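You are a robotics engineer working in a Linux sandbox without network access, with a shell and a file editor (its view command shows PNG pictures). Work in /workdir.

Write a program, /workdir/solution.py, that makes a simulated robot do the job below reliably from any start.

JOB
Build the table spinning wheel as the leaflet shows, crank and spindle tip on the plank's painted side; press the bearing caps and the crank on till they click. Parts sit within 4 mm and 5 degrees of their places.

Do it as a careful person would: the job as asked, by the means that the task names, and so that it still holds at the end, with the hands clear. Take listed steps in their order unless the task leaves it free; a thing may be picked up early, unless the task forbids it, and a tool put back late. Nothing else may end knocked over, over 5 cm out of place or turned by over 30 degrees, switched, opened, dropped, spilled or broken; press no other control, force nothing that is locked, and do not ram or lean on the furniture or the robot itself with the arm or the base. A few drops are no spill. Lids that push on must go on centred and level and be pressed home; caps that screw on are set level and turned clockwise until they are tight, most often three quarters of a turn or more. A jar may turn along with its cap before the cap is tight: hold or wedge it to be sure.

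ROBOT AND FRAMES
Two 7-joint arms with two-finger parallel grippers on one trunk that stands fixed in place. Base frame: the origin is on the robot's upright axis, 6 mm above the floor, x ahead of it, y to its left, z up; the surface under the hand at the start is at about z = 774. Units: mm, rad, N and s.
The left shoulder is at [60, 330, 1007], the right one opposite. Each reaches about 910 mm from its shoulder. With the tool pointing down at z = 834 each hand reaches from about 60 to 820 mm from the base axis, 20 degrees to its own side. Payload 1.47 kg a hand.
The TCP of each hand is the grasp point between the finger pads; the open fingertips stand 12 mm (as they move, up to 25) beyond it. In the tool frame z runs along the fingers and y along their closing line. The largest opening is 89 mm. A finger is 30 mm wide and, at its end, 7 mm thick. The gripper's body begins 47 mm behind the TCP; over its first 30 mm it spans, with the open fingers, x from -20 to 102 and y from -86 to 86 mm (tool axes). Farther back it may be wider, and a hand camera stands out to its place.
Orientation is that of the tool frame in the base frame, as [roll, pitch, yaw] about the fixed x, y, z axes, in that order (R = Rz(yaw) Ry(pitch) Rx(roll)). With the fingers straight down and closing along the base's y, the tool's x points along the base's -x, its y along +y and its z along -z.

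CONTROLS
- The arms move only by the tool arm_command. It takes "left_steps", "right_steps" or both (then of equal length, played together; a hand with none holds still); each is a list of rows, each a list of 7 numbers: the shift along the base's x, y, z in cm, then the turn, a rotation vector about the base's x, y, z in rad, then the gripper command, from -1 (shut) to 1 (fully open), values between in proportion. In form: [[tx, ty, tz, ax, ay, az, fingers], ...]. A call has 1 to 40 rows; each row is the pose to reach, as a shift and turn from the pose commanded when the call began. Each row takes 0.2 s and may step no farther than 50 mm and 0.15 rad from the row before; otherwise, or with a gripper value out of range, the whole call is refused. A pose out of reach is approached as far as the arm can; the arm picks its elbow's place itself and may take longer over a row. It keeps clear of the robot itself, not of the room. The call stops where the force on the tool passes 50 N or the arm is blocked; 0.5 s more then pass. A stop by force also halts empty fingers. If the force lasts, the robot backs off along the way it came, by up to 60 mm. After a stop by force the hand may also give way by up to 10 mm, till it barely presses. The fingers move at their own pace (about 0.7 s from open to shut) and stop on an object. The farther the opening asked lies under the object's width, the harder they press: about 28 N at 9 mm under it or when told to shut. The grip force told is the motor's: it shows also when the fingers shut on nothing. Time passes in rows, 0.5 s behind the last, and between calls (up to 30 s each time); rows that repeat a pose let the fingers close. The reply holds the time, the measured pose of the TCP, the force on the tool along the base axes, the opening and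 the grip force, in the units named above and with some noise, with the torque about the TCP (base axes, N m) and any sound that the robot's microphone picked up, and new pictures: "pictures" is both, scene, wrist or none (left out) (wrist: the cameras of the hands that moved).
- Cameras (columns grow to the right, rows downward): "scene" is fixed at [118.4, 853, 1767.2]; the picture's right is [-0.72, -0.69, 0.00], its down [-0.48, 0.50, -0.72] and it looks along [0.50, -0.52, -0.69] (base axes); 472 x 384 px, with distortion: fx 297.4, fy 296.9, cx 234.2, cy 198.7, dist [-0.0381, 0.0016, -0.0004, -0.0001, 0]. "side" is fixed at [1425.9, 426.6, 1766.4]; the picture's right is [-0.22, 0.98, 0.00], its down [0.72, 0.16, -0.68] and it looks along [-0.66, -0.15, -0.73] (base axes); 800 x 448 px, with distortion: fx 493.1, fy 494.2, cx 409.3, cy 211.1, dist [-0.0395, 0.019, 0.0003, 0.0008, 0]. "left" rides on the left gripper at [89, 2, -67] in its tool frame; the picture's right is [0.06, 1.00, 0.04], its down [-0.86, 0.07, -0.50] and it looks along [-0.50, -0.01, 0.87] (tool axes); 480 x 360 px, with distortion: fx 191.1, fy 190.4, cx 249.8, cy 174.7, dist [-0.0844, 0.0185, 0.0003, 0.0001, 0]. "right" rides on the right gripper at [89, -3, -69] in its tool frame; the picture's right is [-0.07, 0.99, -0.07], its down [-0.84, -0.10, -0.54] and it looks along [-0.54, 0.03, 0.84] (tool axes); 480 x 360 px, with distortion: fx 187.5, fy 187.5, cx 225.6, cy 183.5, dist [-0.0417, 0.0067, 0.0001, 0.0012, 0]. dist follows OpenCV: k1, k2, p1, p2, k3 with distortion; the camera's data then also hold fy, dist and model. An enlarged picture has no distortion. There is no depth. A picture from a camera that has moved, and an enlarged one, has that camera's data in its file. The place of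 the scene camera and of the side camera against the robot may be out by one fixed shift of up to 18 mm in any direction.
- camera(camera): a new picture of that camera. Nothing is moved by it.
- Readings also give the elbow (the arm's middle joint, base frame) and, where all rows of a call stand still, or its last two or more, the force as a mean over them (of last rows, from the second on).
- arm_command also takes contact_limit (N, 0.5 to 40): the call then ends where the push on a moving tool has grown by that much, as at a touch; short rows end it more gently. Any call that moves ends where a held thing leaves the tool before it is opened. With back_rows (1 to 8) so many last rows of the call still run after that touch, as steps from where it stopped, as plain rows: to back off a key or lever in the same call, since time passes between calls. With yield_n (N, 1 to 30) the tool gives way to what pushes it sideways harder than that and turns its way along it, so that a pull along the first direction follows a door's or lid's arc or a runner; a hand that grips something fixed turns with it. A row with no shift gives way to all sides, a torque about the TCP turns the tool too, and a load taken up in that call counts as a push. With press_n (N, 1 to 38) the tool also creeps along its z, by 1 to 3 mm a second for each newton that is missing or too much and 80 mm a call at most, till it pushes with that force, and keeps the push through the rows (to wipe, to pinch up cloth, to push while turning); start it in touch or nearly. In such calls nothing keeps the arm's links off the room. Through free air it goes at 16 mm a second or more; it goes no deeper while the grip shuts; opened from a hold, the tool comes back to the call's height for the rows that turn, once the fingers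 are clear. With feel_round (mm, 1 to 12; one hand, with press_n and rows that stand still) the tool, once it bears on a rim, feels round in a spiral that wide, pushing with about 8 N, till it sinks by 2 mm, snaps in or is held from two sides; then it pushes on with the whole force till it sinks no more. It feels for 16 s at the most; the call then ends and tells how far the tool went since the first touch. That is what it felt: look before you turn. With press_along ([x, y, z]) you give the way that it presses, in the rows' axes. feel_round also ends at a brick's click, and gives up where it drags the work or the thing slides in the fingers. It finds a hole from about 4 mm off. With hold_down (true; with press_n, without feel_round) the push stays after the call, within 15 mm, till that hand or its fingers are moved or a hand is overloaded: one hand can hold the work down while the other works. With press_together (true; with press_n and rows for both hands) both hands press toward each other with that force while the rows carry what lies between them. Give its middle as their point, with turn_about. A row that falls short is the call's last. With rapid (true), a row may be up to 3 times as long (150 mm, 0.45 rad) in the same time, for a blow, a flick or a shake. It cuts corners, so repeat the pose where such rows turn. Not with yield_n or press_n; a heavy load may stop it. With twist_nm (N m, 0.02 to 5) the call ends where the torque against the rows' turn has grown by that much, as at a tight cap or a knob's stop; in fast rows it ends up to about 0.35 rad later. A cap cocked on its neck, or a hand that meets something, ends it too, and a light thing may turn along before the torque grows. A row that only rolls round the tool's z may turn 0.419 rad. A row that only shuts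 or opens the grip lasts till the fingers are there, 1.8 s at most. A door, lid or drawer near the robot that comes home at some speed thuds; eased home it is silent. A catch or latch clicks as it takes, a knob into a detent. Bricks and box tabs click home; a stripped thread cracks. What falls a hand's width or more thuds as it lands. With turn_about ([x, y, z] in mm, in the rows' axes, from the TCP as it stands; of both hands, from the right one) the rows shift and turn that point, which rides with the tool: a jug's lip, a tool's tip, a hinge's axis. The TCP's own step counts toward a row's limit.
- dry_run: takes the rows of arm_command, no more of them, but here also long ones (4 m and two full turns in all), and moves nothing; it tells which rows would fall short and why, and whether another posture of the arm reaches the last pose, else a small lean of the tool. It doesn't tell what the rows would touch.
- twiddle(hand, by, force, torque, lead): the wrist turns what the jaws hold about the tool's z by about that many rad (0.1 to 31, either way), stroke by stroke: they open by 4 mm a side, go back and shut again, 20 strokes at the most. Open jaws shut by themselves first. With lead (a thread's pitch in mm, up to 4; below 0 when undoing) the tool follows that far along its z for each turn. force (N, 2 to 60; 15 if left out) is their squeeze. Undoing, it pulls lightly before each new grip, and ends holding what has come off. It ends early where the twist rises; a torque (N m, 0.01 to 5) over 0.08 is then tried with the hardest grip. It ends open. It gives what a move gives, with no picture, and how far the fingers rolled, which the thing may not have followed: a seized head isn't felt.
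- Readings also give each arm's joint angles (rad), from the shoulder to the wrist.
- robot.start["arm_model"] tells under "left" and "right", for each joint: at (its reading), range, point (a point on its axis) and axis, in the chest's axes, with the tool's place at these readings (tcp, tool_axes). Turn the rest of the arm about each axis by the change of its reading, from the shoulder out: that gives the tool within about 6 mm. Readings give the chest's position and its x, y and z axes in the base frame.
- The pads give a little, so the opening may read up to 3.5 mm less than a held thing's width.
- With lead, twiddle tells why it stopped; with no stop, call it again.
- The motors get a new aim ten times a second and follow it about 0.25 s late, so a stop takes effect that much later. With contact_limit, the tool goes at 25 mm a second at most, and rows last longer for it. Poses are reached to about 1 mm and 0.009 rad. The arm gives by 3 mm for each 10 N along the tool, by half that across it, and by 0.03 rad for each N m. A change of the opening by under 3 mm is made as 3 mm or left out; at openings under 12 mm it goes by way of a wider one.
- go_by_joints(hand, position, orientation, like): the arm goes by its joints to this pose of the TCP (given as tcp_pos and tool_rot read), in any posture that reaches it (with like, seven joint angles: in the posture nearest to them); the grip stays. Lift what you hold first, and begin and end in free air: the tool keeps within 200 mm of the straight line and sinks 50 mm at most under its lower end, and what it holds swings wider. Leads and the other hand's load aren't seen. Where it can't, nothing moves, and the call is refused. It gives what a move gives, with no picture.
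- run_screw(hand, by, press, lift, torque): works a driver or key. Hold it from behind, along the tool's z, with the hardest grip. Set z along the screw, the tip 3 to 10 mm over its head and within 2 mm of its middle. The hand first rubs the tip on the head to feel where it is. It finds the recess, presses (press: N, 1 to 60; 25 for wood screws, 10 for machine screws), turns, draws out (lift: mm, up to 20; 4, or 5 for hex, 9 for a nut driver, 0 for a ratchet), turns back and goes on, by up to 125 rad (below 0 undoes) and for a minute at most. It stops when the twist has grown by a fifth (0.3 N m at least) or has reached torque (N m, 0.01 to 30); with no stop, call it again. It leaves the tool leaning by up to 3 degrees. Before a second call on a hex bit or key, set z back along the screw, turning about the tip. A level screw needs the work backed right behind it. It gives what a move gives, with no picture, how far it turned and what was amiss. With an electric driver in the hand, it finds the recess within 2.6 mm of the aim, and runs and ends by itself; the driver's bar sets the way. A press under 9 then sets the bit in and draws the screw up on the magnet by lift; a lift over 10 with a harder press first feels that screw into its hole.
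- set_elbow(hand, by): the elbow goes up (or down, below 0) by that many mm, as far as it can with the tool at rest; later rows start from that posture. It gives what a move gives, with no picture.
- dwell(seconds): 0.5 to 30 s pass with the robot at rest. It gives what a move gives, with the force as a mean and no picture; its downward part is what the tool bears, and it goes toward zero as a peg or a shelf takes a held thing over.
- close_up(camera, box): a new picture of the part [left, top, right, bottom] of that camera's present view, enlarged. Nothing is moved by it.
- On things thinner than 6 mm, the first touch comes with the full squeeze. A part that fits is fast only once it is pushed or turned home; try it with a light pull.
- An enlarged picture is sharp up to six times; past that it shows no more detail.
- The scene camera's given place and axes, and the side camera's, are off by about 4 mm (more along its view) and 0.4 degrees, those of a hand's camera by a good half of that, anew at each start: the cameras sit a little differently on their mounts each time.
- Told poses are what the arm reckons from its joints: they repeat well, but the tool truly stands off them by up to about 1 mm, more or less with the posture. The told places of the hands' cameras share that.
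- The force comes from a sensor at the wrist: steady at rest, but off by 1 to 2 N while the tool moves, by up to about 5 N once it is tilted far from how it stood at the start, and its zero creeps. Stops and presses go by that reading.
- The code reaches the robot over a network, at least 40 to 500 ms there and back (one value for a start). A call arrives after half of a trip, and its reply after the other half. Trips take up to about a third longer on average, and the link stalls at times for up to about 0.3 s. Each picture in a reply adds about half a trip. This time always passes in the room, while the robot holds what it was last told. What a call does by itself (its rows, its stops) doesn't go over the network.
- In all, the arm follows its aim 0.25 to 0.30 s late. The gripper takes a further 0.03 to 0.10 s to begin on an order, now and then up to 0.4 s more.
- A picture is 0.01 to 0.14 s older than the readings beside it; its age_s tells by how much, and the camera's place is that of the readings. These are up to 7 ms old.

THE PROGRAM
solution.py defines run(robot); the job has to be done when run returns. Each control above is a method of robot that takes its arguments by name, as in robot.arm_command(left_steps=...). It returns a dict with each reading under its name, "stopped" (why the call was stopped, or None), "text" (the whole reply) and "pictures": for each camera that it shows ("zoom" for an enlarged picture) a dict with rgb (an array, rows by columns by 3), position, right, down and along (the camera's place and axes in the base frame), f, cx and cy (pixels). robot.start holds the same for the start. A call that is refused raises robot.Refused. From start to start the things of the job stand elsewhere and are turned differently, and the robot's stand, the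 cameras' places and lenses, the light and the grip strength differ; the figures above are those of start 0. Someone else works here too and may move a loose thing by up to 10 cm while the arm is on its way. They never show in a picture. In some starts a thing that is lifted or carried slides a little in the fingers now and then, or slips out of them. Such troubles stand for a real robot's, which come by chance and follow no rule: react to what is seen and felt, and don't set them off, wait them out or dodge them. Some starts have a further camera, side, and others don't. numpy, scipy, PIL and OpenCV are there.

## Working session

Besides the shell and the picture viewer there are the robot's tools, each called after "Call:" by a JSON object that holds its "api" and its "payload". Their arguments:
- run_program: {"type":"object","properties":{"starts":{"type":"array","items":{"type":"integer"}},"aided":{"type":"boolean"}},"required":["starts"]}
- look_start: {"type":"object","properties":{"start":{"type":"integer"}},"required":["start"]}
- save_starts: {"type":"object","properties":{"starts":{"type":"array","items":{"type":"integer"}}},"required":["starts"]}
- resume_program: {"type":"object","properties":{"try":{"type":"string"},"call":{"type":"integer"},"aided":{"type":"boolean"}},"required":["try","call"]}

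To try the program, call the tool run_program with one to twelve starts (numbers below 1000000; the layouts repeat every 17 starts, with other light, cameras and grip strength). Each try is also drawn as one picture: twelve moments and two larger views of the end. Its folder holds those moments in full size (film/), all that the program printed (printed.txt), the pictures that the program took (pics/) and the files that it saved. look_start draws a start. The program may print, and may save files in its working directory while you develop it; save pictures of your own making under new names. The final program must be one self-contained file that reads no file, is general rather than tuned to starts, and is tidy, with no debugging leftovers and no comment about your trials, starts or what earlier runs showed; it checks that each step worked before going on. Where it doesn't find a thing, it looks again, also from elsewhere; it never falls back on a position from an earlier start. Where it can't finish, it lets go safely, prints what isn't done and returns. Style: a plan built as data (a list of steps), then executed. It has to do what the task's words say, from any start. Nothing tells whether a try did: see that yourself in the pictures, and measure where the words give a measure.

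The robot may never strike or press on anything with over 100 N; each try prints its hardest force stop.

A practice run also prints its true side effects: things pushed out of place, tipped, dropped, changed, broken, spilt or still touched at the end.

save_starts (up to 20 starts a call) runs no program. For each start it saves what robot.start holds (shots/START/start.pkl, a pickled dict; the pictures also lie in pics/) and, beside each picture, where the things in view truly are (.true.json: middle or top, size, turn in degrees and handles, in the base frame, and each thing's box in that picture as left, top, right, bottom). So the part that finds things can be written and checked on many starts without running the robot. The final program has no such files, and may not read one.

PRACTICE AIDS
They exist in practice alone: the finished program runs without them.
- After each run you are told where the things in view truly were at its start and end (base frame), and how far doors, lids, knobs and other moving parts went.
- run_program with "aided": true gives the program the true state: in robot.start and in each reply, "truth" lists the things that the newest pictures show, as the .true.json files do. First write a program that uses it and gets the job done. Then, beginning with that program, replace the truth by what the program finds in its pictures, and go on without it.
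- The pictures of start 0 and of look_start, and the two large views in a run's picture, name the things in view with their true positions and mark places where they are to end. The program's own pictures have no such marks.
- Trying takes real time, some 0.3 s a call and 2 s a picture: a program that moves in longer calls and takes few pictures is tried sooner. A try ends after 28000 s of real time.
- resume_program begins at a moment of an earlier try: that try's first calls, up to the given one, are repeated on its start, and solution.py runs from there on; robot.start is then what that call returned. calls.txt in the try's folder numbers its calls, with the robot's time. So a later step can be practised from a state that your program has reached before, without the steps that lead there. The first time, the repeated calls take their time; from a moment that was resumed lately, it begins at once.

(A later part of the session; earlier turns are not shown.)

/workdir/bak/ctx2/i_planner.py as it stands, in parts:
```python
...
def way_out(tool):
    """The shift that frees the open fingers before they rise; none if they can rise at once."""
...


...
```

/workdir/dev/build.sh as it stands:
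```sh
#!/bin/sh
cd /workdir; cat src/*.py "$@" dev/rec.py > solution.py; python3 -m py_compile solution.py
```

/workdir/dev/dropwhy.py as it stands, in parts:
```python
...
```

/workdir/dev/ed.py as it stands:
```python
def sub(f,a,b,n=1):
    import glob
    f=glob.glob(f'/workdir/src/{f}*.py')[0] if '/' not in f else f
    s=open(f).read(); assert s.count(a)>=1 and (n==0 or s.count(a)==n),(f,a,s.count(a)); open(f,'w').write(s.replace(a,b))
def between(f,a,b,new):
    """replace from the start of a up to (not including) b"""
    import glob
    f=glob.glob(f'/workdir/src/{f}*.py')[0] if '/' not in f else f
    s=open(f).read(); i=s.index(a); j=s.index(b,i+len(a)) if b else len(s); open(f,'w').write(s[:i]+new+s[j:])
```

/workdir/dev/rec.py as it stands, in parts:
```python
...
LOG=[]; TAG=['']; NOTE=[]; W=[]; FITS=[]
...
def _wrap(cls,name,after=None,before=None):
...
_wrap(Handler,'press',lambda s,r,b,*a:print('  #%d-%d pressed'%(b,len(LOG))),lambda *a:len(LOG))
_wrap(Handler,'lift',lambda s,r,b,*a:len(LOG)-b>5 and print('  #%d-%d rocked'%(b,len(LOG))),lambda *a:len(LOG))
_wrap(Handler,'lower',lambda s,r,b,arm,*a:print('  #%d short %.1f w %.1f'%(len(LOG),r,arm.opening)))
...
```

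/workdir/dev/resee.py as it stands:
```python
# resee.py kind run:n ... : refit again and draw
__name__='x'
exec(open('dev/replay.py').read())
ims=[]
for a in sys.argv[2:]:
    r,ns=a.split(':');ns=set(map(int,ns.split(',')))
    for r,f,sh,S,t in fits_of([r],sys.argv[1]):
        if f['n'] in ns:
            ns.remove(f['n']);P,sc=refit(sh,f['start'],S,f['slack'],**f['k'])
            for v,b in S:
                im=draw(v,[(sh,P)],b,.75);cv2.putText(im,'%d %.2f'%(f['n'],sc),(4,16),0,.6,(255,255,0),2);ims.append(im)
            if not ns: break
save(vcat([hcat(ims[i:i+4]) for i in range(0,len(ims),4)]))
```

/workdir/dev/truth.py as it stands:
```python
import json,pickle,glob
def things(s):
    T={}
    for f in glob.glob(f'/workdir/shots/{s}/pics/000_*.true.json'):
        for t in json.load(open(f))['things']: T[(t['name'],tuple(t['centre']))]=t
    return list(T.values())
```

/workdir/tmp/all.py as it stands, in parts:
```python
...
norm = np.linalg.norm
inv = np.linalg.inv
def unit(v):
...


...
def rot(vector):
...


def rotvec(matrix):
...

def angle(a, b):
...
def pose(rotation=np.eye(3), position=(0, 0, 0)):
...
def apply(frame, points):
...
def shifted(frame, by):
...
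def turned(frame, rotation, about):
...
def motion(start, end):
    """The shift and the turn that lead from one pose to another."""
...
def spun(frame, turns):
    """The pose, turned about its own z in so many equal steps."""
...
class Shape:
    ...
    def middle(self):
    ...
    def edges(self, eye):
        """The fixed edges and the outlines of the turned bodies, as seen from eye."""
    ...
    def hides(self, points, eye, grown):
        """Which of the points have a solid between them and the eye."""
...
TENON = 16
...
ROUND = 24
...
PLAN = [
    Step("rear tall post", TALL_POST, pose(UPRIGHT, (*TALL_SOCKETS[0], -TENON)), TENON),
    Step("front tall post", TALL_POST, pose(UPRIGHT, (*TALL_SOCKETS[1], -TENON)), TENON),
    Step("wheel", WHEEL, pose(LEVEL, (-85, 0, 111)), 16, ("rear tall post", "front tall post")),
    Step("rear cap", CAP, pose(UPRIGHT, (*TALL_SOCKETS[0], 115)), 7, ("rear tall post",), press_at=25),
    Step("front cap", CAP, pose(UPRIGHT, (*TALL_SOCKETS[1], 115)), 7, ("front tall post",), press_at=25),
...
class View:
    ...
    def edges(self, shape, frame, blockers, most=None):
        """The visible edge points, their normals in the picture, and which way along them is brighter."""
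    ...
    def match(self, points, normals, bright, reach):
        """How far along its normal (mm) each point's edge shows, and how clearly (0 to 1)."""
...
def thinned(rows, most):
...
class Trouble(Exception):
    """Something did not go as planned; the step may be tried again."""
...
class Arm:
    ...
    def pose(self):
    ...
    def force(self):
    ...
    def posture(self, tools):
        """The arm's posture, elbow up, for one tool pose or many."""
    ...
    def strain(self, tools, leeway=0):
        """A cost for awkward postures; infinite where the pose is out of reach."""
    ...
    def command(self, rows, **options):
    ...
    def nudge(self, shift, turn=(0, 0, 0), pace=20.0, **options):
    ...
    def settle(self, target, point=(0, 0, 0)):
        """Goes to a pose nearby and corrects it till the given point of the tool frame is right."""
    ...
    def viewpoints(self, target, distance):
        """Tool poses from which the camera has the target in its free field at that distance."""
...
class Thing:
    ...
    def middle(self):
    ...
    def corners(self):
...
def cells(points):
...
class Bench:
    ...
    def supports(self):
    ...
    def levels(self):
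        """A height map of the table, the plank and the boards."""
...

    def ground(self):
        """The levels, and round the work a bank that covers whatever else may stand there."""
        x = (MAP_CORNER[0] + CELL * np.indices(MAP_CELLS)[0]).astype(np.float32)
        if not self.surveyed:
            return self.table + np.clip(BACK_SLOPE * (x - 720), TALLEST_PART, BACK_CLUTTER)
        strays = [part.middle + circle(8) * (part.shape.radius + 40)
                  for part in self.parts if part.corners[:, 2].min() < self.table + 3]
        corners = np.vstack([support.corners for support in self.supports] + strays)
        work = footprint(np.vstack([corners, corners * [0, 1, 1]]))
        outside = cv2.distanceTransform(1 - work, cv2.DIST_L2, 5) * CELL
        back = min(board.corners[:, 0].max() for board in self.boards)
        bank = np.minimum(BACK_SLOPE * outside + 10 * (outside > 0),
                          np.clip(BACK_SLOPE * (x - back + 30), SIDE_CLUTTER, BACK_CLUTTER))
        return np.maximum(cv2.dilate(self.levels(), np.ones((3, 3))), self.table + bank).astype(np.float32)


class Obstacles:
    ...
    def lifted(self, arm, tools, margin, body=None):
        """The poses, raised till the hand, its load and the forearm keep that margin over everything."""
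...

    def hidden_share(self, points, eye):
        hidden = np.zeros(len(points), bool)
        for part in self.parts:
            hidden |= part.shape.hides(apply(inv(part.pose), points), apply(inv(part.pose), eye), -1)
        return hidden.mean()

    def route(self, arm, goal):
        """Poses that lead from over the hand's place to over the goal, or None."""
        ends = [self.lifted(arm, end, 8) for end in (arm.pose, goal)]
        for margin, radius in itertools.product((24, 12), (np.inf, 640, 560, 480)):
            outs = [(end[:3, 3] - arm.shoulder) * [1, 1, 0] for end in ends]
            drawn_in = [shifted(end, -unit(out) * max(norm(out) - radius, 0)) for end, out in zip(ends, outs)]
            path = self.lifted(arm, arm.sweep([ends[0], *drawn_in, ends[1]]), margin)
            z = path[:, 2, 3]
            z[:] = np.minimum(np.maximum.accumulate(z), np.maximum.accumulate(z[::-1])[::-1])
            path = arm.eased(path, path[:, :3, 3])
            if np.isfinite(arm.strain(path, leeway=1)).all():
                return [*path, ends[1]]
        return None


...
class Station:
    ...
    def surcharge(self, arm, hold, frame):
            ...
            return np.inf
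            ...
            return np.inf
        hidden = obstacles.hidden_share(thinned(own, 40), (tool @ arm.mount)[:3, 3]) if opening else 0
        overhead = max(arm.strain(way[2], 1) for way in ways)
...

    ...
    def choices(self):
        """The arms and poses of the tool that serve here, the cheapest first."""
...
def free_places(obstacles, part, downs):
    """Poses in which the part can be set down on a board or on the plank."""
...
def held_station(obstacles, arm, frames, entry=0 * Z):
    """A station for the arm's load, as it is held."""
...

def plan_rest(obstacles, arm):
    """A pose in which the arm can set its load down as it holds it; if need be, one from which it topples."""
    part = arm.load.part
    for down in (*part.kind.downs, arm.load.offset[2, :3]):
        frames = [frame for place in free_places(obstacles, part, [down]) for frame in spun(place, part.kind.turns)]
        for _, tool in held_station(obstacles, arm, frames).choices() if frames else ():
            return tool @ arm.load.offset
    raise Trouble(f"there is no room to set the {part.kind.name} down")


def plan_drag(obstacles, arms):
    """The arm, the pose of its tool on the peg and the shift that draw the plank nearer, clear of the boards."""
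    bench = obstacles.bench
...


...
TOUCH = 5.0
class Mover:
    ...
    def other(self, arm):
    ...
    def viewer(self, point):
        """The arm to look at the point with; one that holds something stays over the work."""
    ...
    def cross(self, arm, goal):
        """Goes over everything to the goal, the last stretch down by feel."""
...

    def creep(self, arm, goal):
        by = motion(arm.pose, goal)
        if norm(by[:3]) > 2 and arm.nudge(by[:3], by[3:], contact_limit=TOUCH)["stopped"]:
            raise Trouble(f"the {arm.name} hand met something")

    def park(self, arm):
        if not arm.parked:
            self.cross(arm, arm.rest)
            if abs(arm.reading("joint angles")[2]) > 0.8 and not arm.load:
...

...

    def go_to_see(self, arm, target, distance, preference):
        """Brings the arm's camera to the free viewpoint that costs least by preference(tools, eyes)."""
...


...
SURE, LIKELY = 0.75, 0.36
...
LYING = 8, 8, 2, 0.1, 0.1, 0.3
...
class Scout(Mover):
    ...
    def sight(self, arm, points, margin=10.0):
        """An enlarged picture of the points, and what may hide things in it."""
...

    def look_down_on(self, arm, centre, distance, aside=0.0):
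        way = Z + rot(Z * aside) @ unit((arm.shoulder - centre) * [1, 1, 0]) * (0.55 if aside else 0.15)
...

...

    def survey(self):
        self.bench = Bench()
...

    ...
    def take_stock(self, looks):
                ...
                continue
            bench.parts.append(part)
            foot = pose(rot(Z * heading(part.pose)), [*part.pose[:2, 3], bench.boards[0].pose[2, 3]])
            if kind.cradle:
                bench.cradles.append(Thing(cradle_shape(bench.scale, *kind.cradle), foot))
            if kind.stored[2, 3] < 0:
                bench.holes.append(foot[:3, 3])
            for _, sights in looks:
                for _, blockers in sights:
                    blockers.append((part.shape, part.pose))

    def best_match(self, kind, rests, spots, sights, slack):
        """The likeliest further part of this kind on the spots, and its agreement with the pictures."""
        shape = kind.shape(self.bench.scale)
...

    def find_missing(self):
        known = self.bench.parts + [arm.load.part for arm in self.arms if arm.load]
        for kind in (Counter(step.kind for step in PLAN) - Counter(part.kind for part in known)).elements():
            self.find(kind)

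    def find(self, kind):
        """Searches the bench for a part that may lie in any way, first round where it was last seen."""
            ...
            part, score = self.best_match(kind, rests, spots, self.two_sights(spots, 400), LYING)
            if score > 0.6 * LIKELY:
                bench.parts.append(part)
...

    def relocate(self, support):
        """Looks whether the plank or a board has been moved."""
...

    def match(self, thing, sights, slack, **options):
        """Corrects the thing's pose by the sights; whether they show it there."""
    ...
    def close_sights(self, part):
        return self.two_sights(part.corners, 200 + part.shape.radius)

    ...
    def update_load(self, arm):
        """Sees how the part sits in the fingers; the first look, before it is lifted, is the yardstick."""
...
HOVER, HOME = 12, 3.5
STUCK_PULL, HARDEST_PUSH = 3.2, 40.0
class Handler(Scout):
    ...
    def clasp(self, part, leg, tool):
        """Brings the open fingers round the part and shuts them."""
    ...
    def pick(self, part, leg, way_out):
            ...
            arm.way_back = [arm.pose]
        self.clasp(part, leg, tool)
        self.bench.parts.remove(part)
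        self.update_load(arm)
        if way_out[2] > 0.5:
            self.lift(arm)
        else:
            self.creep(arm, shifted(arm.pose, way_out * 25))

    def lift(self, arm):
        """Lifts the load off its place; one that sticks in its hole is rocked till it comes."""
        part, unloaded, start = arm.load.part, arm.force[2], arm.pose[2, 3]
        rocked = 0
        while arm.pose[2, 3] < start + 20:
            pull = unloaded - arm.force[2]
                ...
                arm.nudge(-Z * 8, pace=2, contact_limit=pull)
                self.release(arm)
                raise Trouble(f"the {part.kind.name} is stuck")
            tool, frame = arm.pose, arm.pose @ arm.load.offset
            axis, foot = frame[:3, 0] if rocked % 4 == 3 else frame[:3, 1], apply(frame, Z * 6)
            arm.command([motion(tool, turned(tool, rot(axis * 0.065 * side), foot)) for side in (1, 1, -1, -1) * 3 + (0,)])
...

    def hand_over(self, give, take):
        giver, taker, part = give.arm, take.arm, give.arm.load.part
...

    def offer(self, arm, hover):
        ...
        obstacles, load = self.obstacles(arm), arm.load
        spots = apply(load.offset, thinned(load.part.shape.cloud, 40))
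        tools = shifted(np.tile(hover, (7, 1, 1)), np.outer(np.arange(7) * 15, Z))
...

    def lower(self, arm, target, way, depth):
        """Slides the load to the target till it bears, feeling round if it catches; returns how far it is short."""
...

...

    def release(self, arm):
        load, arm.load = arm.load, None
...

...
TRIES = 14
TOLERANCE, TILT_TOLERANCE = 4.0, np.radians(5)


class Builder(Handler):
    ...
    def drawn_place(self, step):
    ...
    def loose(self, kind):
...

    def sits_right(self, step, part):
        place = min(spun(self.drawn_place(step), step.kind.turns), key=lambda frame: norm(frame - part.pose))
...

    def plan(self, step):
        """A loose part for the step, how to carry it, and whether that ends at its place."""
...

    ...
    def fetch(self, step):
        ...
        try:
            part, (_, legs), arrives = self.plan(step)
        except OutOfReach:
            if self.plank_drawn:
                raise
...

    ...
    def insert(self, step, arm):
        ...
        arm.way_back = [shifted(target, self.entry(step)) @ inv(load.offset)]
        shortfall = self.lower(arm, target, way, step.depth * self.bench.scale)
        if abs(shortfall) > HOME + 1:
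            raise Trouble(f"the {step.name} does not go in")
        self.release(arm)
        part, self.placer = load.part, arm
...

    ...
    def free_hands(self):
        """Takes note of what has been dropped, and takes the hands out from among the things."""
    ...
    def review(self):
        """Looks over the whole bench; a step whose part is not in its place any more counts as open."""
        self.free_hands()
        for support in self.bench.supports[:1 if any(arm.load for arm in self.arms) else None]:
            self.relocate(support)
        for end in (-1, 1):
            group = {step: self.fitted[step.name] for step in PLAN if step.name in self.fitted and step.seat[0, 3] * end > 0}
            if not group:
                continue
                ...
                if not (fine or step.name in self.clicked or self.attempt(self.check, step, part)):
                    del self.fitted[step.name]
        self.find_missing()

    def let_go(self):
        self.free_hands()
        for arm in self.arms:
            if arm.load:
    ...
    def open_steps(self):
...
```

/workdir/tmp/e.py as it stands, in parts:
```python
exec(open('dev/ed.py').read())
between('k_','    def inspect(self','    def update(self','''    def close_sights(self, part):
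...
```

```bash
cd /workdir && export OMP_NUM_THREADS=1 OPENBLAS_NUM_THREADS=1; cat tmp/d1.txt | tail -3; python3 - <<'E'
exec(open('dev/ed.py').read())
# mover
between('j_','    def creep(','    def park(','''    def creep(self, arm, goal):
        by = motion(arm.pose, goal)
        if norm(by[:3]) > 2 and arm.nudge(by[:3], by[3:], contact_limit=TOUCH)["stopped"]:
            if norm((goal - arm.pose)[:3, 3]) > 2:
                raise Trouble(f"the {arm.name} hand met something")
            arm.nudge(-unit(by[:3]) * 2)

''')
between('j_','    def go_to_see(',None,'''    def go_to_see(self, arm, target, distance, preference, part=None):
        """Brings the arm's camera to the free viewpoint that costs least by preference(tools, eyes) and shows the part."""
        self.park(self.other(arm))
        obstacles = self.obstacles(arm)
        tools = [arm.viewpoints(target, distance * farther) for farther in (1, 1.25, 1.6)]
        costs = np.concatenate([np.full(len(ring), float(k)) for k, ring in enumerate(tools)])
        tools = np.concatenate(tools)
        eyes = (tools @ arm.mount)[:, :3, 3]
        costs += arm.strain(tools) + preference(tools, eyes)
        if part:
            near = np.argsort(costs)[:400]
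            tools, costs = tools[near], costs[near] + [8 * obstacles.hidden_share(part.cloud, eye, part) for eye in eyes[near]]
        for tool in tools[np.argsort(costs)]:
            if obstacles.lifted(arm, tool, 24)[2, 3] < tool[2, 3] + 1 and obstacles.route(arm, tool):
                return self.cross(arm, tool)
        raise Trouble(f"the {arm.name} camera cannot get a view")


''')
between('h_','    def hidden_share(','    def route(','''    def hidden_share(self, cloud, eye, owner=None):
        points = thinned(cloud, 40)
        hidden = np.zeros(len(points), bool)
        for part in self.parts:
            if part is not owner:
                hidden |= part.shape.hides(apply(inv(part.pose), points), apply(inv(part.pose), eye), 1)
        return hidden.mean()

''')
sub('i_','obstacles.hidden_share(thinned(own, 40), ','obstacles.hidden_share(own, ')
sub('l_','spots = apply(load.offset, thinned(load.part.shape.cloud, 40))','spots = apply(load.offset, load.part.shape.cloud)')
# scout
between('k_','    def look_down_on(','    def survey(','''    def look_down_on(self, arm, centre, distance, aside=0.0, part=None):
        way = Z + rot(Z * aside) @ unit((arm.shoulder - centre) * [1, 1, 0]) * (0.55 if aside else 0.15)
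        self.go_to_see(arm, centre, distance, lambda tools, eyes: 5 * angle(eyes - centre, way)
                       + 0.4 * abs(arm.posture(tools).roll), part)

    def two_sights(self, points, distance, arm=None, part=None):
        centre, sights = (points.min(0) + points.max(0)) / 2, []
        arm = arm or self.viewer(centre)
        for aside in (-1.1, 1.1):
            self.look_down_on(arm, centre, distance, aside * arm.side, part)
            sights.append(self.sight(arm, points))
        return sights

''')
sub('k_','return self.two_sights(part.corners, 200 + part.shape.radius)','return self.two_sights(part.corners, 200 + part.shape.radius, part=part)')
sub('k_','''                bench.parts.append(part)
                if self.match(part, self.close_sights(part), LYING):
                    return
                bench.parts.remove(part)
''','''                bench.parts.append(part)
                if self.shows_clearly(part):
                    part.pose = shifted(part.pose, Z * max(-bench.height_of(part), 0))
                    return
                bench.parts.remove(part)

    def shows_clearly(self, part):
        """Corrects the pose of a part that was only glimpsed; whether a close look bears it out."""
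        sights = self.close_sights(part)
        return self.match(part, sights, LYING) and sum(
            len(view.edges(part.shape, part.pose, blockers)[0]) for view, blockers in sights) > 0.3 * len(part.shape.lines)
''')
sub('k_','''    def find_missing(self):
        known = self.bench.parts + [arm.load.part for arm in self.arms if arm.load]
        for kind in (Counter(step.kind for step in PLAN) - Counter(part.kind for part in known)).elements():
            self.find(kind)
''','''    def missing(self):
        known = self.bench.parts + [arm.load.part for arm in self.arms if arm.load]
        return Counter(step.kind for step in PLAN) - Counter(part.kind for part in known)

    def find_missing(self):
        for kind in self.missing().elements():
            self.find(kind)
''')
sub('h_','''    def ground(self):''','''    def height_of(self, part):
        """How far the part is over the level under its middle."""
        return part.corners[:, 2].min() - self.levels()[cells(part.middle)]

    def ground(self):''')
# handler
sub('l_','''        self.clasp(part, leg, tool)
        self.bench.parts.remove(part)
        self.update_load(arm)
        if way_out[2] > 0.5:
            self.lift(arm)
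        else:
            self.creep(arm, shifted(arm.pose, way_out * 25))

    def lift(self, arm):
        """Lifts the load off its place; one that sticks in its hole is rocked till it comes."""
        part, unloaded, start = arm.load.part, arm.force[2], arm.pose[2, 3]
        rocked = 0
''','''        unloaded = arm.force[2]
        self.clasp(part, leg, tool)
        self.bench.parts.remove(part)
        self.update_load(arm)
        if self.bench.height_of(part) < -5:
            self.pull_out(arm, unloaded)
        elif way_out[2] < 0.5:
            self.creep(arm, shifted(arm.pose, way_out * 25))

    def pull_out(self, arm, unloaded):
        """Lifts the load out of its hole; one that sticks is rocked till it comes."""
        part, start, rocked = arm.load.part, arm.pose[2, 3], 0
''')
between('l_','    def lower(','    def release(','''    def lower(self, arm, target, way, depth, enough=HOME):
        """Slides the load to the target till it bears, feeling round if it catches; returns how far it is short."""
        def shortfall():
            return (target - arm.pose @ arm.load.offset)[:3, 3] @ way

        arm.settle(shifted(target, -way * (depth + 4)) @ inv(arm.load.offset), arm.load.offset[:3, 3])
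        arm.nudge(way * (depth + 9), pace=2.5, contact_limit=TOUCH)
        if depth and shortfall() > enough:
            arm.command(np.zeros((5, 6)), press_n=9, feel_round=3, press_along=way.tolist())
        return shortfall()

''')
sub('l_','''        self.release(arm)
        part.pose = target
''','''        self.release(arm)
        part.pose = target
        part.pose = shifted(target, -Z * self.bench.height_of(part))
''')
between('i_','def plan_rest(','def plan_drag','''def plan_rest(obstacles, arm):
    """A pose in which the arm can set its load down as it holds it; if need be, one from which it settles."""
    part = arm.load.part
    for height, down in itertools.product((0, 6, 15), (*part.kind.downs, arm.load.offset[2, :3])):
        frames = [shifted(frame, Z * height) for place in free_places(obstacles, part, [down])
                  for frame in spun(place, part.kind.turns)]
        for _, tool in held_station(obstacles, arm, frames).choices() if frames else ():
            return tool @ arm.load.offset
    raise Trouble(f"there is no room to set the {part.kind.name} down")


''')
E
grep -h " short " runs/020_start{3,4}/printed.txt | grep -v post| tr -s ' \n' ' ' ; grep -h -A1 "feel\|sank\|since the first" runs/020_start{1,4,9}/printed.txt | cut -c1-260 | head -20
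```

```text
8 L12 rear cap down1 at[ 676 -254   22] FAIL(no grips take the bearing cap to its place) 19s
35 L1 front cap down4 at[428 209   0] FAIL(no hand can take the bearing cap) 3s
37 L2 spindle down1 at[583 460   0] FAIL(no hand can take the spindle) 1s
 #76 short -1.4 w 15.6 #102 short -1.0 w 29.5 #286 left hand out of reach, approached as far as the arm can: row 4 (row 4: the arm is stretched; short by 3.0 mm and 0.017 rad) [0.1, 0.9, -1.7] #287 left hand out of reach, approached as far as the arm can: row 1 (row 1: the arm is stretched; short by 2.0 mm and 0.052 rad) [0.6, 0.6, -1.6] #288 left hand out of reach, approached as far as the arm can: row 1 (row 1: the arm is stretched; short by 2.0 mm and 0.052 rad) [1.2, 0.9, -1.5] #289 left hand out of reach, approached as far as the arm can: row 1 (row 1: the arm is stretched; short by 2.0 mm and 0.052 rad) [2.5, 1.4, -1.2] #290 left hand out of reach, approached as far as the arm can: row 3 (row 3: the arm is stretched; short by 6.0 mm and 0.07 rad) [1.8, 1.6, -2.4] #291 left hand out of reach, approached as far as the arm can: row 1 (row 1: the arm is stretched; short by 2.0 mm and 0.052 rad) [3.1, 2.1, -0.9] #292 left hand out of reach, approached as far as the arm can: row 1 (row 1: the arm is stretched; short by 1.0 mm and 0.052 rad) [3.4, 2.2, -0.1] #294 left hand out of reach, approached as far as the arm can: row 1 (row 1: the arm is stretched; short by 2.0 mm and 0.07 rad) [3.3, 1.7, -1.6] #295 left hand out of reach, approached as far as the arm can: row 3 (row 3: the arm is stretched; short by 6.0 mm and 0.07 rad) [2.7, 0.3, 0.7] #297 left hand out of reach, approached as far as the arm can: row 1 (row 1: the arm is stretched; short by 1.0 mm and 0.07 rad) [2.4, 0.0, -1.7] #298 left hand out of reach, approached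 as far as the arm can: row 1 (row 1: the arm is stretched; short by 2.0 mm and 0.052 rad) [2.5, -0.7, -0.9] #299 left hand out of reach, approached as far as the arm can: row 1 (row 1: the arm is stretched; short by 2.0 mm and 0.052 rad) [4.2, -0.1, -0.9] #362 left hand out of reach, approached as far as the arm can: row 3 (row 3: the arm is stretched; short by 3.0 mm and 0.035 rad) [0.4, 0.7, -1.5] #366 left hand out of reach, approached as far as the arm can: row 3 (row 3: the arm is stretched; short by 5.0 mm and 0.052 rad) [0.5, 0.9, -1.7] #367 left hand out of reach, approached as far as the arm can: row 1 (row 1: the arm is stretched; short by 1.0 mm and 0.052 rad) [0.5, 0.9, -1.5] #368 left hand out of reach, approached as far as the arm can: row 1 (row 1: the arm is stretched; short by 1.0 mm and 0.052 rad) [2.2, 0.9, -1.1] #369 left hand out of reach, approached as far as the arm can: row 1 (row 1: the arm is stretched; short by 1.0 mm and 0.052 rad) [3.3, 1.8, -1.0] #370 left hand out of reach, approached as far as the arm can: row 3 (row 3: the arm is stretched; short by 6.0 mm and 0.07 rad) [2.3, 0.5, -1.9] #371 left hand out of reach, approached as far as the arm can: row 1 (row 1: the arm is stretched; short by 1.0 mm and 0.052 rad) [2.9, 1.7, -1.6] #372 left hand out of reach, approached as far as the arm can: row 1 (row 1: the arm is stretched; short by 1.0 mm and 0.052 rad) [3.8, 1.7, -1.1] #373 left hand out of reach, approached as far as the arm can: row 1 (row 1: the arm is stretched; short by 1.0 mm and 0.052 rad) [4.4, 1.9, -0.5] #374 left hand out of reach, approached as far as the arm can: row 3 (row 3: the arm is stretched; short by 6.0 mm and 0.07 rad) [3.3, 1.2, 0.0] #375 left hand out of reach, approached as far as the arm can: row 1 (row 1: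 the arm is stretched; short by 1.0 mm and 0.052 rad) [3.7, 1.4, 0.6] #377 left hand out of reach, approached as far as the arm can: row 1 (row 1: the arm is stretched; short by 2.0 mm and 0.07 rad) [3.6, 0.8, -1.7] #378 left hand out of reach, approached as far as the arm can: row 1 (row 1: the arm is stretched; short by 1.0 mm and 0.052 rad) [3.5, 1.0, -2.2] #379 left hand out of reach, approached as far as the arm can: row 3 (row 3: the arm is stretched; short by 6.0 mm and 0.07 rad) [2.9, 0.2, 0.1] #380 left hand out of reach, approached as far as the arm can: row 1 (row 1: the arm is stretched; short by 1.0 mm and 0.052 rad) [2.5, 0.7, -0.6] #381 left hand out of reach, approached as far as the arm can: row 1 (row 1: the arm is stretched; short by 2.0 mm and 0.052 rad) [4.3, 1.4, -1.4] #382 left hand out of reach, approached as far as the arm can: row 1 (row 1: the arm is stretched; short by 1.0 mm and 0.052 rad) [3.2, 0.8, -0.1] #383 left hand out of reach, approached as far as the arm can: row 3 (row 3: the arm is stretched; short by 6.0 mm and 0.07 rad) [1.8, 1.0, 0.9] #385 left hand out of reach, approached as far as the arm can: row 1 (row 1: the arm is stretched; short by 1.0 mm and 0.07 rad) [1.8, -0.1, -1.9] #386 left hand out of reach, approached as far as the arm can: row 1 (row 1: the arm is stretched; short by 1.0 mm and 0.052 rad) [3.1, 0.8, -1.3] #387 left hand out of reach, approached as far as the arm can: row 1 (row 1: the arm is stretched; short by 1.0 mm and 0.052 rad) [3.4, 0.5, -0.8] #388 left hand out of reach, approached as far as the arm can: row 3 (row 3: the arm is stretched; short by 6.0 mm and 0.07 rad) [2.5, 0.1, -0.7] #389 left hand out of reach, approached as far as the arm can: row 1 (row 1: the arm is stretched; short by 1.0 mm and 0.052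 rad) [3.4, 1.6, -1.0] #390 left hand out of reach, approached as far as the arm can: row 1 (row 1: the arm is stretched; short by 2.0 mm and 0.052 rad) [4.9, 2.2, -0.1] #391 left hand out of reach, approached as far as the arm can: row 1 (row 1: the arm is stretched; short by 1.0 mm and 0.052 rad) [4.5, 1.2, 1.0] #461 left hand out of reach, approached as far as the arm can: row 4 (row 4: the arm is stretched; short by 3.0 mm and 0.017 rad) [1.0, 1.1, -1.5] #462 left hand out of reach, approached as far as the arm can: row 1 (row 1: the arm is stretched; short by 1.0 mm and 0.052 rad) [1.2, 1.6, -2.0] #463 left hand out of reach, approached as far as the arm can: row 1 (row 1: the arm is stretched; short by 1.0 mm and 0.052 rad) [1.9, 2.7, -1.7] #464 left hand out of reach, approached as far as the arm can: row 1 (row 1: the arm is stretched; short by 1.0 mm and 0.052 rad) [3.5, 1.8, -2.2] #465 left hand out of reach, approached as far as the arm can: row 3 (row 3: the arm is stretched; short by 6.0 mm and 0.07 rad) [1.5, 0.9, -1.5] #466 left hand out of reach, approached as far as the arm can: row 1 (row 1: the arm is stretched; short by 1.0 mm and 0.052 rad) [1.3, 0.6, -1.3] #467 left hand out of reach, approached as far as the arm can: row 1 (row 1: the arm is stretched; short by 1.0 mm and 0.052 rad) [0.8, 1.6, -1.6] #468 left hand out of reach, approached as far as the arm can: row 1 (row 1: the arm is stretched; short by 1.0 mm and 0.052 rad) [3.1, 1.2, -0.5] #469 left hand out of reach, approached as far as the arm can: row 3 (row 3: the arm is stretched; short by 6.0 mm and 0.07 rad) [2.8, 2.0, -0.5] #470 left hand out of reach, approached as far as the arm can: row 5 (row 5: the arm is stretched; short by 1.0 mm and 0.052 rad) [0.0, -1.9, -0.3] #472 left hand out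 of reach, approached as far as the arm can: row 1 (row 1: the arm is stretched; short by 2.0 mm and 0.07 rad) [1.7, 0.7, -1.9] #473 left hand out of reach, approached as far as the arm can: row 1 (row 1: the arm is stretched; short by 1.0 mm and 0.052 rad) [1.2, 0.6, -0.9] #474 left hand out of reach, approached as far as the arm can: row 3 (row 3: the arm is stretched; short by 6.0 mm and 0.07 rad) [1.9, 0.9, 0.3] #476 left hand out of reach, approached as far as the arm can: row 1 (row 1: the arm is stretched; short by 1.0 mm and 0.07 rad) [2.3, -0.1, -1.6] #477 left hand out of reach, approached as far as the arm can: row 1 (row 1: the arm is stretched; short by 1.0 mm and 0.052 rad) [3.1, -0.8, -1.5] #478 left hand out of reach, approached as far as the arm can: row 1 (row 1: the arm is stretched; short by 1.0 mm and 0.052 rad) [4.3, -0.2, -0.8] #479 left hand out of reach, approached as far as the arm can: row 3 (row 3: the arm is stretched; short by 6.0 mm and 0.07 rad) [2.3, 0.4, -0.8] #480 left hand out of reach, approached as far as the arm can: row 1 (row 1: the arm is stretched; short by 2.0 mm and 0.052 rad) [3.6, 0.6, 0.1] #482 left hand out of reach, approached as far as the arm can: row 1 (row 1: the arm is stretched; short by 1.0 mm and 0.07 rad) [1.8, -0.1, -2.5] #483 left hand out of reach, approached as far as the arm can: row 1 (row 1: the arm is stretched; short by 1.0 mm and 0.052 rad) [1.9, -0.1, -1.0] #596 left hand out of reach, approached as far as the arm can: row 3 (row 3: the arm is stretched; short by 3.0 mm and 0.035 rad) [0.3, 1.1, -1.7] #600 left hand out of reach, approached as far as the arm can: row 3 (row 3: the arm is stretched; short by 5.0 mm and 0.052 rad) [-0.1, 1.2, -0.7] #601 left hand out of reach, approached as far as the arm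 can: row 1 (row 1: the arm is stretched; short by 1.0 mm and 0.052 rad) [0.8, 2.1, -1.2] #602 left hand out of reach, approached as far as the arm can: row 1 (row 1: the arm is stretched; short by 1.0 mm and 0.052 rad) [1.1, 1.8, -1.1] #603 left hand out of reach, approached as far as the arm can: row 1 (row 1: the arm is stretched; short by 1.0 mm and 0.052 rad) [1.8, 2.0, -1.0] #604 left hand out of reach, approached as far as the arm can: row 3 (row 3: the arm is stretched; short by 6.0 mm and 0.07 rad) [1.2, 2.1, 1.1] #606 left hand out of reach, approached as far as the arm can: row 1 (row 1: the arm is stretched; short by 0.0 mm and 0.07 rad) [0.6, 1.2, -1.2] #607 left hand out of reach, approached as far as the arm can: row 1 (row 1: the arm is stretched; short by 1.0 mm and 0.052 rad) [1.9, 1.0, -0.6] #608 left hand out of reach, approached as far as the arm can: row 1 (row 1: the arm is stretched; short by 1.0 mm and 0.052 rad) [3.4, 1.9, -0.6] #609 left hand out of reach, approached as far as the arm can: row 3 (row 3: the arm is stretched; short by 6.0 mm and 0.07 rad) [2.4, 1.5, -1.1] #610 left hand out of reach, approached as far as the arm can: row 1 (row 1: the arm is stretched; short by 1.0 mm and 0.052 rad) [2.7, 1.7, 0.7] #612 left hand out of reach, approached as far as the arm can: row 1 (row 1: the arm is stretched; short by 1.0 mm and 0.07 rad) [2.1, 0.3, -1.1] #613 left hand out of reach, approached as far as the arm can: row 1 (row 1: the arm is stretched; short by 1.0 mm and 0.052 rad) [3.0, -0.2, -1.6] #614 left hand out of reach, approached as far as the arm can: row 3 (row 3: the arm is stretched; short by 6.0 mm and 0.07 rad) [2.5, 0.2, 0.0] #616 left hand out of reach, approached as far as the arm can: row 1 (row 1: the arm is stretched; short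 by 1.0 mm and 0.07 rad) [2.8, -0.1, -1.1] #617 left hand out of reach, approached as far as the arm can: row 1 (row 1: the arm is stretched; short by 1.0 mm and 0.052 rad) [4.1, -0.2, -0.8] #618 left hand out of reach, approached as far as the arm can: row 1 (row 1: the arm is stretched; short by 1.0 mm and 0.052 rad) [4.6, 0.2, -1.2] #619 left hand out of reach, approached as far as the arm can: row 3 (row 3: the arm is stretched; short by 6.0 mm and 0.07 rad) [2.9, 0.7, -1.2] #623 left hand out of reach, approached as far as the arm can: row 1 (row 1: the arm is stretched; short by 1.0 mm and 0.07 rad) [0.6, 0.7, -1.4] #624 left hand out of reach, approached as far as the arm can: row 3 (row 3: the arm is stretched; short by 6.0 mm and 0.07 rad) [1.0, 0.8, -1.4] #625 left hand out of reach, approached as far as the arm can: row 1 (row 1: the arm is stretched; short by 1.0 mm and 0.052 rad) [0.8, 0.6, -1.3] #626 left hand out of reach, approached as far as the arm can: row 1 (row 1: the arm is stretched; short by 2.0 mm and 0.052 rad) [1.7, 1.4, 0.1] #628 left hand out of reach, approached as far as the arm can: row 1 (row 1: the arm is stretched; short by 1.0 mm and 0.07 rad) [0.7, 0.7, -1.4] #697 short -1.5 w 23.5 #720 short 0.0 w 37.2 #769 short 2.3 w 37.2 #814 short -1.9 w 22.3 #845 short -1.1 w 22.1 #978 short -1.1 w 21.6 #1005 short -0.5 w 21.6 #1032 short -1.2 w 25.2 #1056 short -1.2 w 9.6 #1079 short -1.9 w 46.1 #1105 short 0.2 w 33.1 #76 short -1.5 w 14.8 #103 short -1.5 w 14.8 #130 short -0.1 w 22.4 #173 short 0.5 w 35.3 #216 short 0.4 w 35.3 #263 short -0.5 w 21.6 #297 short -5.8 w 21.3 #326 short -1.3 w 21.3 #374 short -1.0 w 20.4 #401 short -0.9 w 20.4 #428 short -0.9 w 24.1 #454 short -1.0 w 9.2 #480 short -2.9 w 42.8 #507 short -0.6 w 31.6    #448 the right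 tool went since the first touch: [0.9, 3.3, -0.1] [-3.8, -8.2, -1.2]
  #448 short 4.6 w 20.9
--
   #478 the right tool went since the first touch: [1.1, 1.9, 1.1] [-3.1, -8.0, -1.4]
  #478 short 6.7 w 20.5
--
   #103 the left tool went since the first touch: [-1.1, 0.6, -0.3] [0.8, 1.3, 8.0]
  #103 short -1.5 w 14.8
--
   #297 the left tool went since the first touch: [5.7, -7.8, 0.4] | stopped in row 5 (left hand): it sank and bears again, or is held from two sides [-1.1, 1.8, 0.3]
  #297 short -5.8 w 21.3
--
   #374 the right tool went since the first touch: [-1.0, -0.2, -13.3] | stopped in row 5 (right hand): it sank and bears again, or is held from two sides [0.3, -0.5, 1.2]
  #374 short -1.0 w 20.4
--
   #401 the right tool went since the first touch: [1.2, -2.8, -15.7] | stopped in row 5 (right hand): it sank and bears again, or is held from two sides [0.1, 0.4, 1.1]
  #401 short -0.9 w 20.4
--
   #480 the right tool went since the first touch: [0.7, 0.5, -25.7] | stopped in row 5 (right hand): it sank and bears again, or is held from two sides [-0.1, -0.5, 1.3]
  #480 short -2.9 w 42.8
```

```bash
cd /workdir && export OMP_NUM_THREADS=1 OPENBLAS_NUM_THREADS=1; python3 - <<'E'
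exec(open('dev/ed.py').read())
between('l_','    def pull_out(','    def hand_over','''    def pull_out(self, arm, unloaded):
        """Lifts the load out of its hole; one that sticks is rocked till it comes."""
        part, start = arm.load.part, arm.pose[2, 3]
        axes = itertools.cycle((Y, Y, Y, X))
        for _ in range(40):
            tool, frame, pull = arm.pose, arm.pose @ arm.load.offset, unloaded - arm.force[2]
            if tool[2, 3] > start + TENON + 2:
                return
            if pull < STUCK_PULL:
                arm.nudge(Z * 5, pace=4)
            else:
                axis, foot = frame[:3, :3] @ next(axes), apply(frame, Z * 6)
                arm.command([motion(tool, turned(tool, rot(axis * 0.065 * side), foot)) for side in (1, 1, -1, -1) * 3 + (0,)])
        arm.nudge(-Z * 8, pace=2, contact_limit=STUCK_PULL)
        self.release(arm)
        raise Trouble(f"the {part.kind.name} is stuck")

''')
sub('l_','''        self.release(arm)
        part.pose = target
        part.pose = shifted(target, -Z * self.bench.height_of(part))
''','''        self.release(arm)
        part.pose = shifted(part.pose, -Z * self.bench.height_of(part))
''')
sub('m_','TOLERANCE, TILT_TOLERANCE = 4.0, np.radians(5)\n','TOLERANCE, TILT_TOLERANCE = 4.0, np.radians(5)\nCLICK_SHARE = 0.2  # of its depth a part may stand out till it is pressed home\n')
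between('m_','    def sits_right(','    def plan(self','''    def stand_off(self, step):
        return CLICK_SHARE * step.depth if step.press_at and step.name not in self.clicked else 0

    def sits_right(self, step, part):
        place = min(spun(self.drawn_place(step), step.kind.turns), key=lambda frame: norm(frame - part.pose))
        tilt = angle(part.pose[:3, 2], place[:3, 2]) if step.kind.turns == ROUND else norm(rotvec(part.pose @ inv(place)))
        off = apply(part.pose - place, part.shape.middle) @ self.bench.plank.pose[:3, :3]
        off += np.clip(-off @ step.way, 0, self.stand_off(step)) * np.array(step.way)
        return norm(off) < TOLERANCE and tilt < TILT_TOLERANCE

''')
sub('m_','''        try:
            part, (_, legs), arrives = self.plan(step)
''','''        for part in self.loose(step.kind):
            if self.sits_right(step, part):
                self.fitted[step.name] = part
                return
        try:
            part, (_, legs), arrives = self.plan(step)
''')
sub('m_','''        shortfall = self.lower(arm, target, way, step.depth * self.bench.scale)
        if abs(shortfall) > HOME + 1:
            raise Trouble(f"the {step.name} does not go in")
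''','''        enough = HOME + self.stand_off(step)
        shortfall = self.lower(arm, target, way, step.depth * self.bench.scale, enough)
        if not -HOME < shortfall < enough and self.update_load(arm):
            shortfall = (target - arm.pose @ load.offset)[:3, 3] @ way
        if not -HOME - 1 < shortfall < enough + 1:
            raise Trouble(f"the {step.name} does not go in")
''')
sub('m_','''        self.free_hands()
        for support in self.bench.supports[:1 if any(arm.load for arm in self.arms) else None]:
''','''        self.free_hands()
        loads = [arm.load for arm in self.arms if arm.load]
        if loads and loads[0].tries != 2:
            return
        for support in self.bench.supports[:1 if loads else None]:
''')
sub('m_','''                    del self.fitted[step.name]
        self.find_missing()
''','''                    del self.fitted[step.name]
        for step in self.open_steps()[:1]:
            if step.on and self.missing()[step.kind]:
                self.adopt(Thing(step.kind.shape(self.bench.scale), self.place(step), step.kind))
        self.find_missing()
''')
between('k_','''            if score > 0.6 * LIKELY:''','    def relocate','''            if score > 0.6 * LIKELY and self.adopt(part):
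                return

    def adopt(self, part):
        """Adds a part that was glimpsed or guessed to the bench, if a close look bears it out."""
        self.bench.parts.append(part)
        try:
            sights = self.close_sights(part)
        finally:
            self.bench.parts.remove(part)
        if not self.match(part, sights, LYING):
            return False
        if sum(len(view.edges(part.shape, part.pose, blockers)[0]) for view, blockers in sights) < 0.3 * len(part.shape.lines):
            return False
        if -5 < self.bench.height_of(part) < 0:
            part.pose = shifted(part.pose, -Z * self.bench.height_of(part))
        self.bench.parts.append(part)
        return True

''')
sub('dev/rec.py',"_wrap(Handler,'lift'","_wrap(Handler,'pull_out'")
sub('dev/rec.py',"len(LOG)-b>5 and","len(LOG)-b>6 and")
E
(timeout 570 python3 dev/plantest.py 0 1 2 3 4 5 6 7 8 > tmp/d1.txt 2>&1 &) ; timeout 570 python3 dev/plantest.py 9 10 11 12 13 14 15 16 > tmp/d2.txt 2>&1; sleep 25; cat tmp/d1.txt tmp/d2.txt
```

```text
0 62s cra 6.2L33(0,0) 3.1R33(30,60) back15/89 pressr0/89 19s | spi 2.9L36(15,0)
1 53s cra 7.9R31(0,0) 4.3R31(45,52) back6/90 pressr24/90 11s
2 53s reacap 3.9R46(0,0) pressr0/0 9s | frocap 4.5R46(0,0) pressl0/0 11s | cra 6.5L32(0,0) 3.3R32(45,45) back2/90 pressr2/90 9s
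3 50s whe 4.1L60(30,30)tip6 | frocap 3.2L47(0,0) pressr15/14 | cra 8.1R33(15,15) 4.8L33(60,41) back19/75 pressl12/90 8s
4 40s whe 2.9L58(30,30)tip3 | reacap 7.1L23(15,15) pressl15/14 | frocap 3.1L46(0,0) pressl0/0 | cra 6.2R31(0,0) 3.0L31(30,60) back33/90 pressl3/90 10s
5 50s cra 6.8R32(0,0) 3.5R32(45,45) back6/90 pressr6/90 8s
6 42s reacap 2.9R47(0,0) pressr0/0 | frocap 6.2R26(30,30) 1.9R47(0,0) pressr0/0 | cra 8.5L32(0,0) 4.8L32(60,41) back0/89 pressl15/89 9s
7 44s cra 2.9L32(45,45) back7/90 pressl7/90
9 56s cra 16.1R24(15,38)>L33(38,60) back27/74 pressl67/89 15s
10 50s frocap 2.7L47(0,0) pressr0/0 13s | cra 4.2R32(45,52) back4/89 pressr4/89
11 43s reacap 4.3R47(0,0) pressl0/0 11s | cra 7.9L32(0,0) 4.1R32(60,30) back2/89 pressr13/89 10s
12 65s reacap 7.1R26(30,30) 2.5L48(0,0) pressl0/0 15s | frocap 4.9R48(15,15) pressl0/0 14s | cra 8.0L24(15,53)>R33(52,0) back4/89 pressr4/89 8s
13 35s cra 3.8R32(15,75) back7/89 pressr7/89
14 37s cra 7.7R23(0,45)>L32(45,0) back41/59 pressl0/90 9s | spi 2.8R35(0,0)
15 62s reacap 4.2R46(0,0) pressl0/0 8s | frocap 5.7R46(0,0) 2.4L46(0,0) pressl0/0 14s | cra 7.2L32(0,0) 4.0L32(45,52) back18/75 pressl18/75 12s
16 39s cra 4.2R33(15,75) back0/89 pressr0/89 | spi 3.4R36(15,33)
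```

```bash
cd /workdir && tail -1 tmp/d1.txt
sh dev/build.sh
```

```text
7 44s cra 2.9L32(45,45) back7/90 pressl7/90
```

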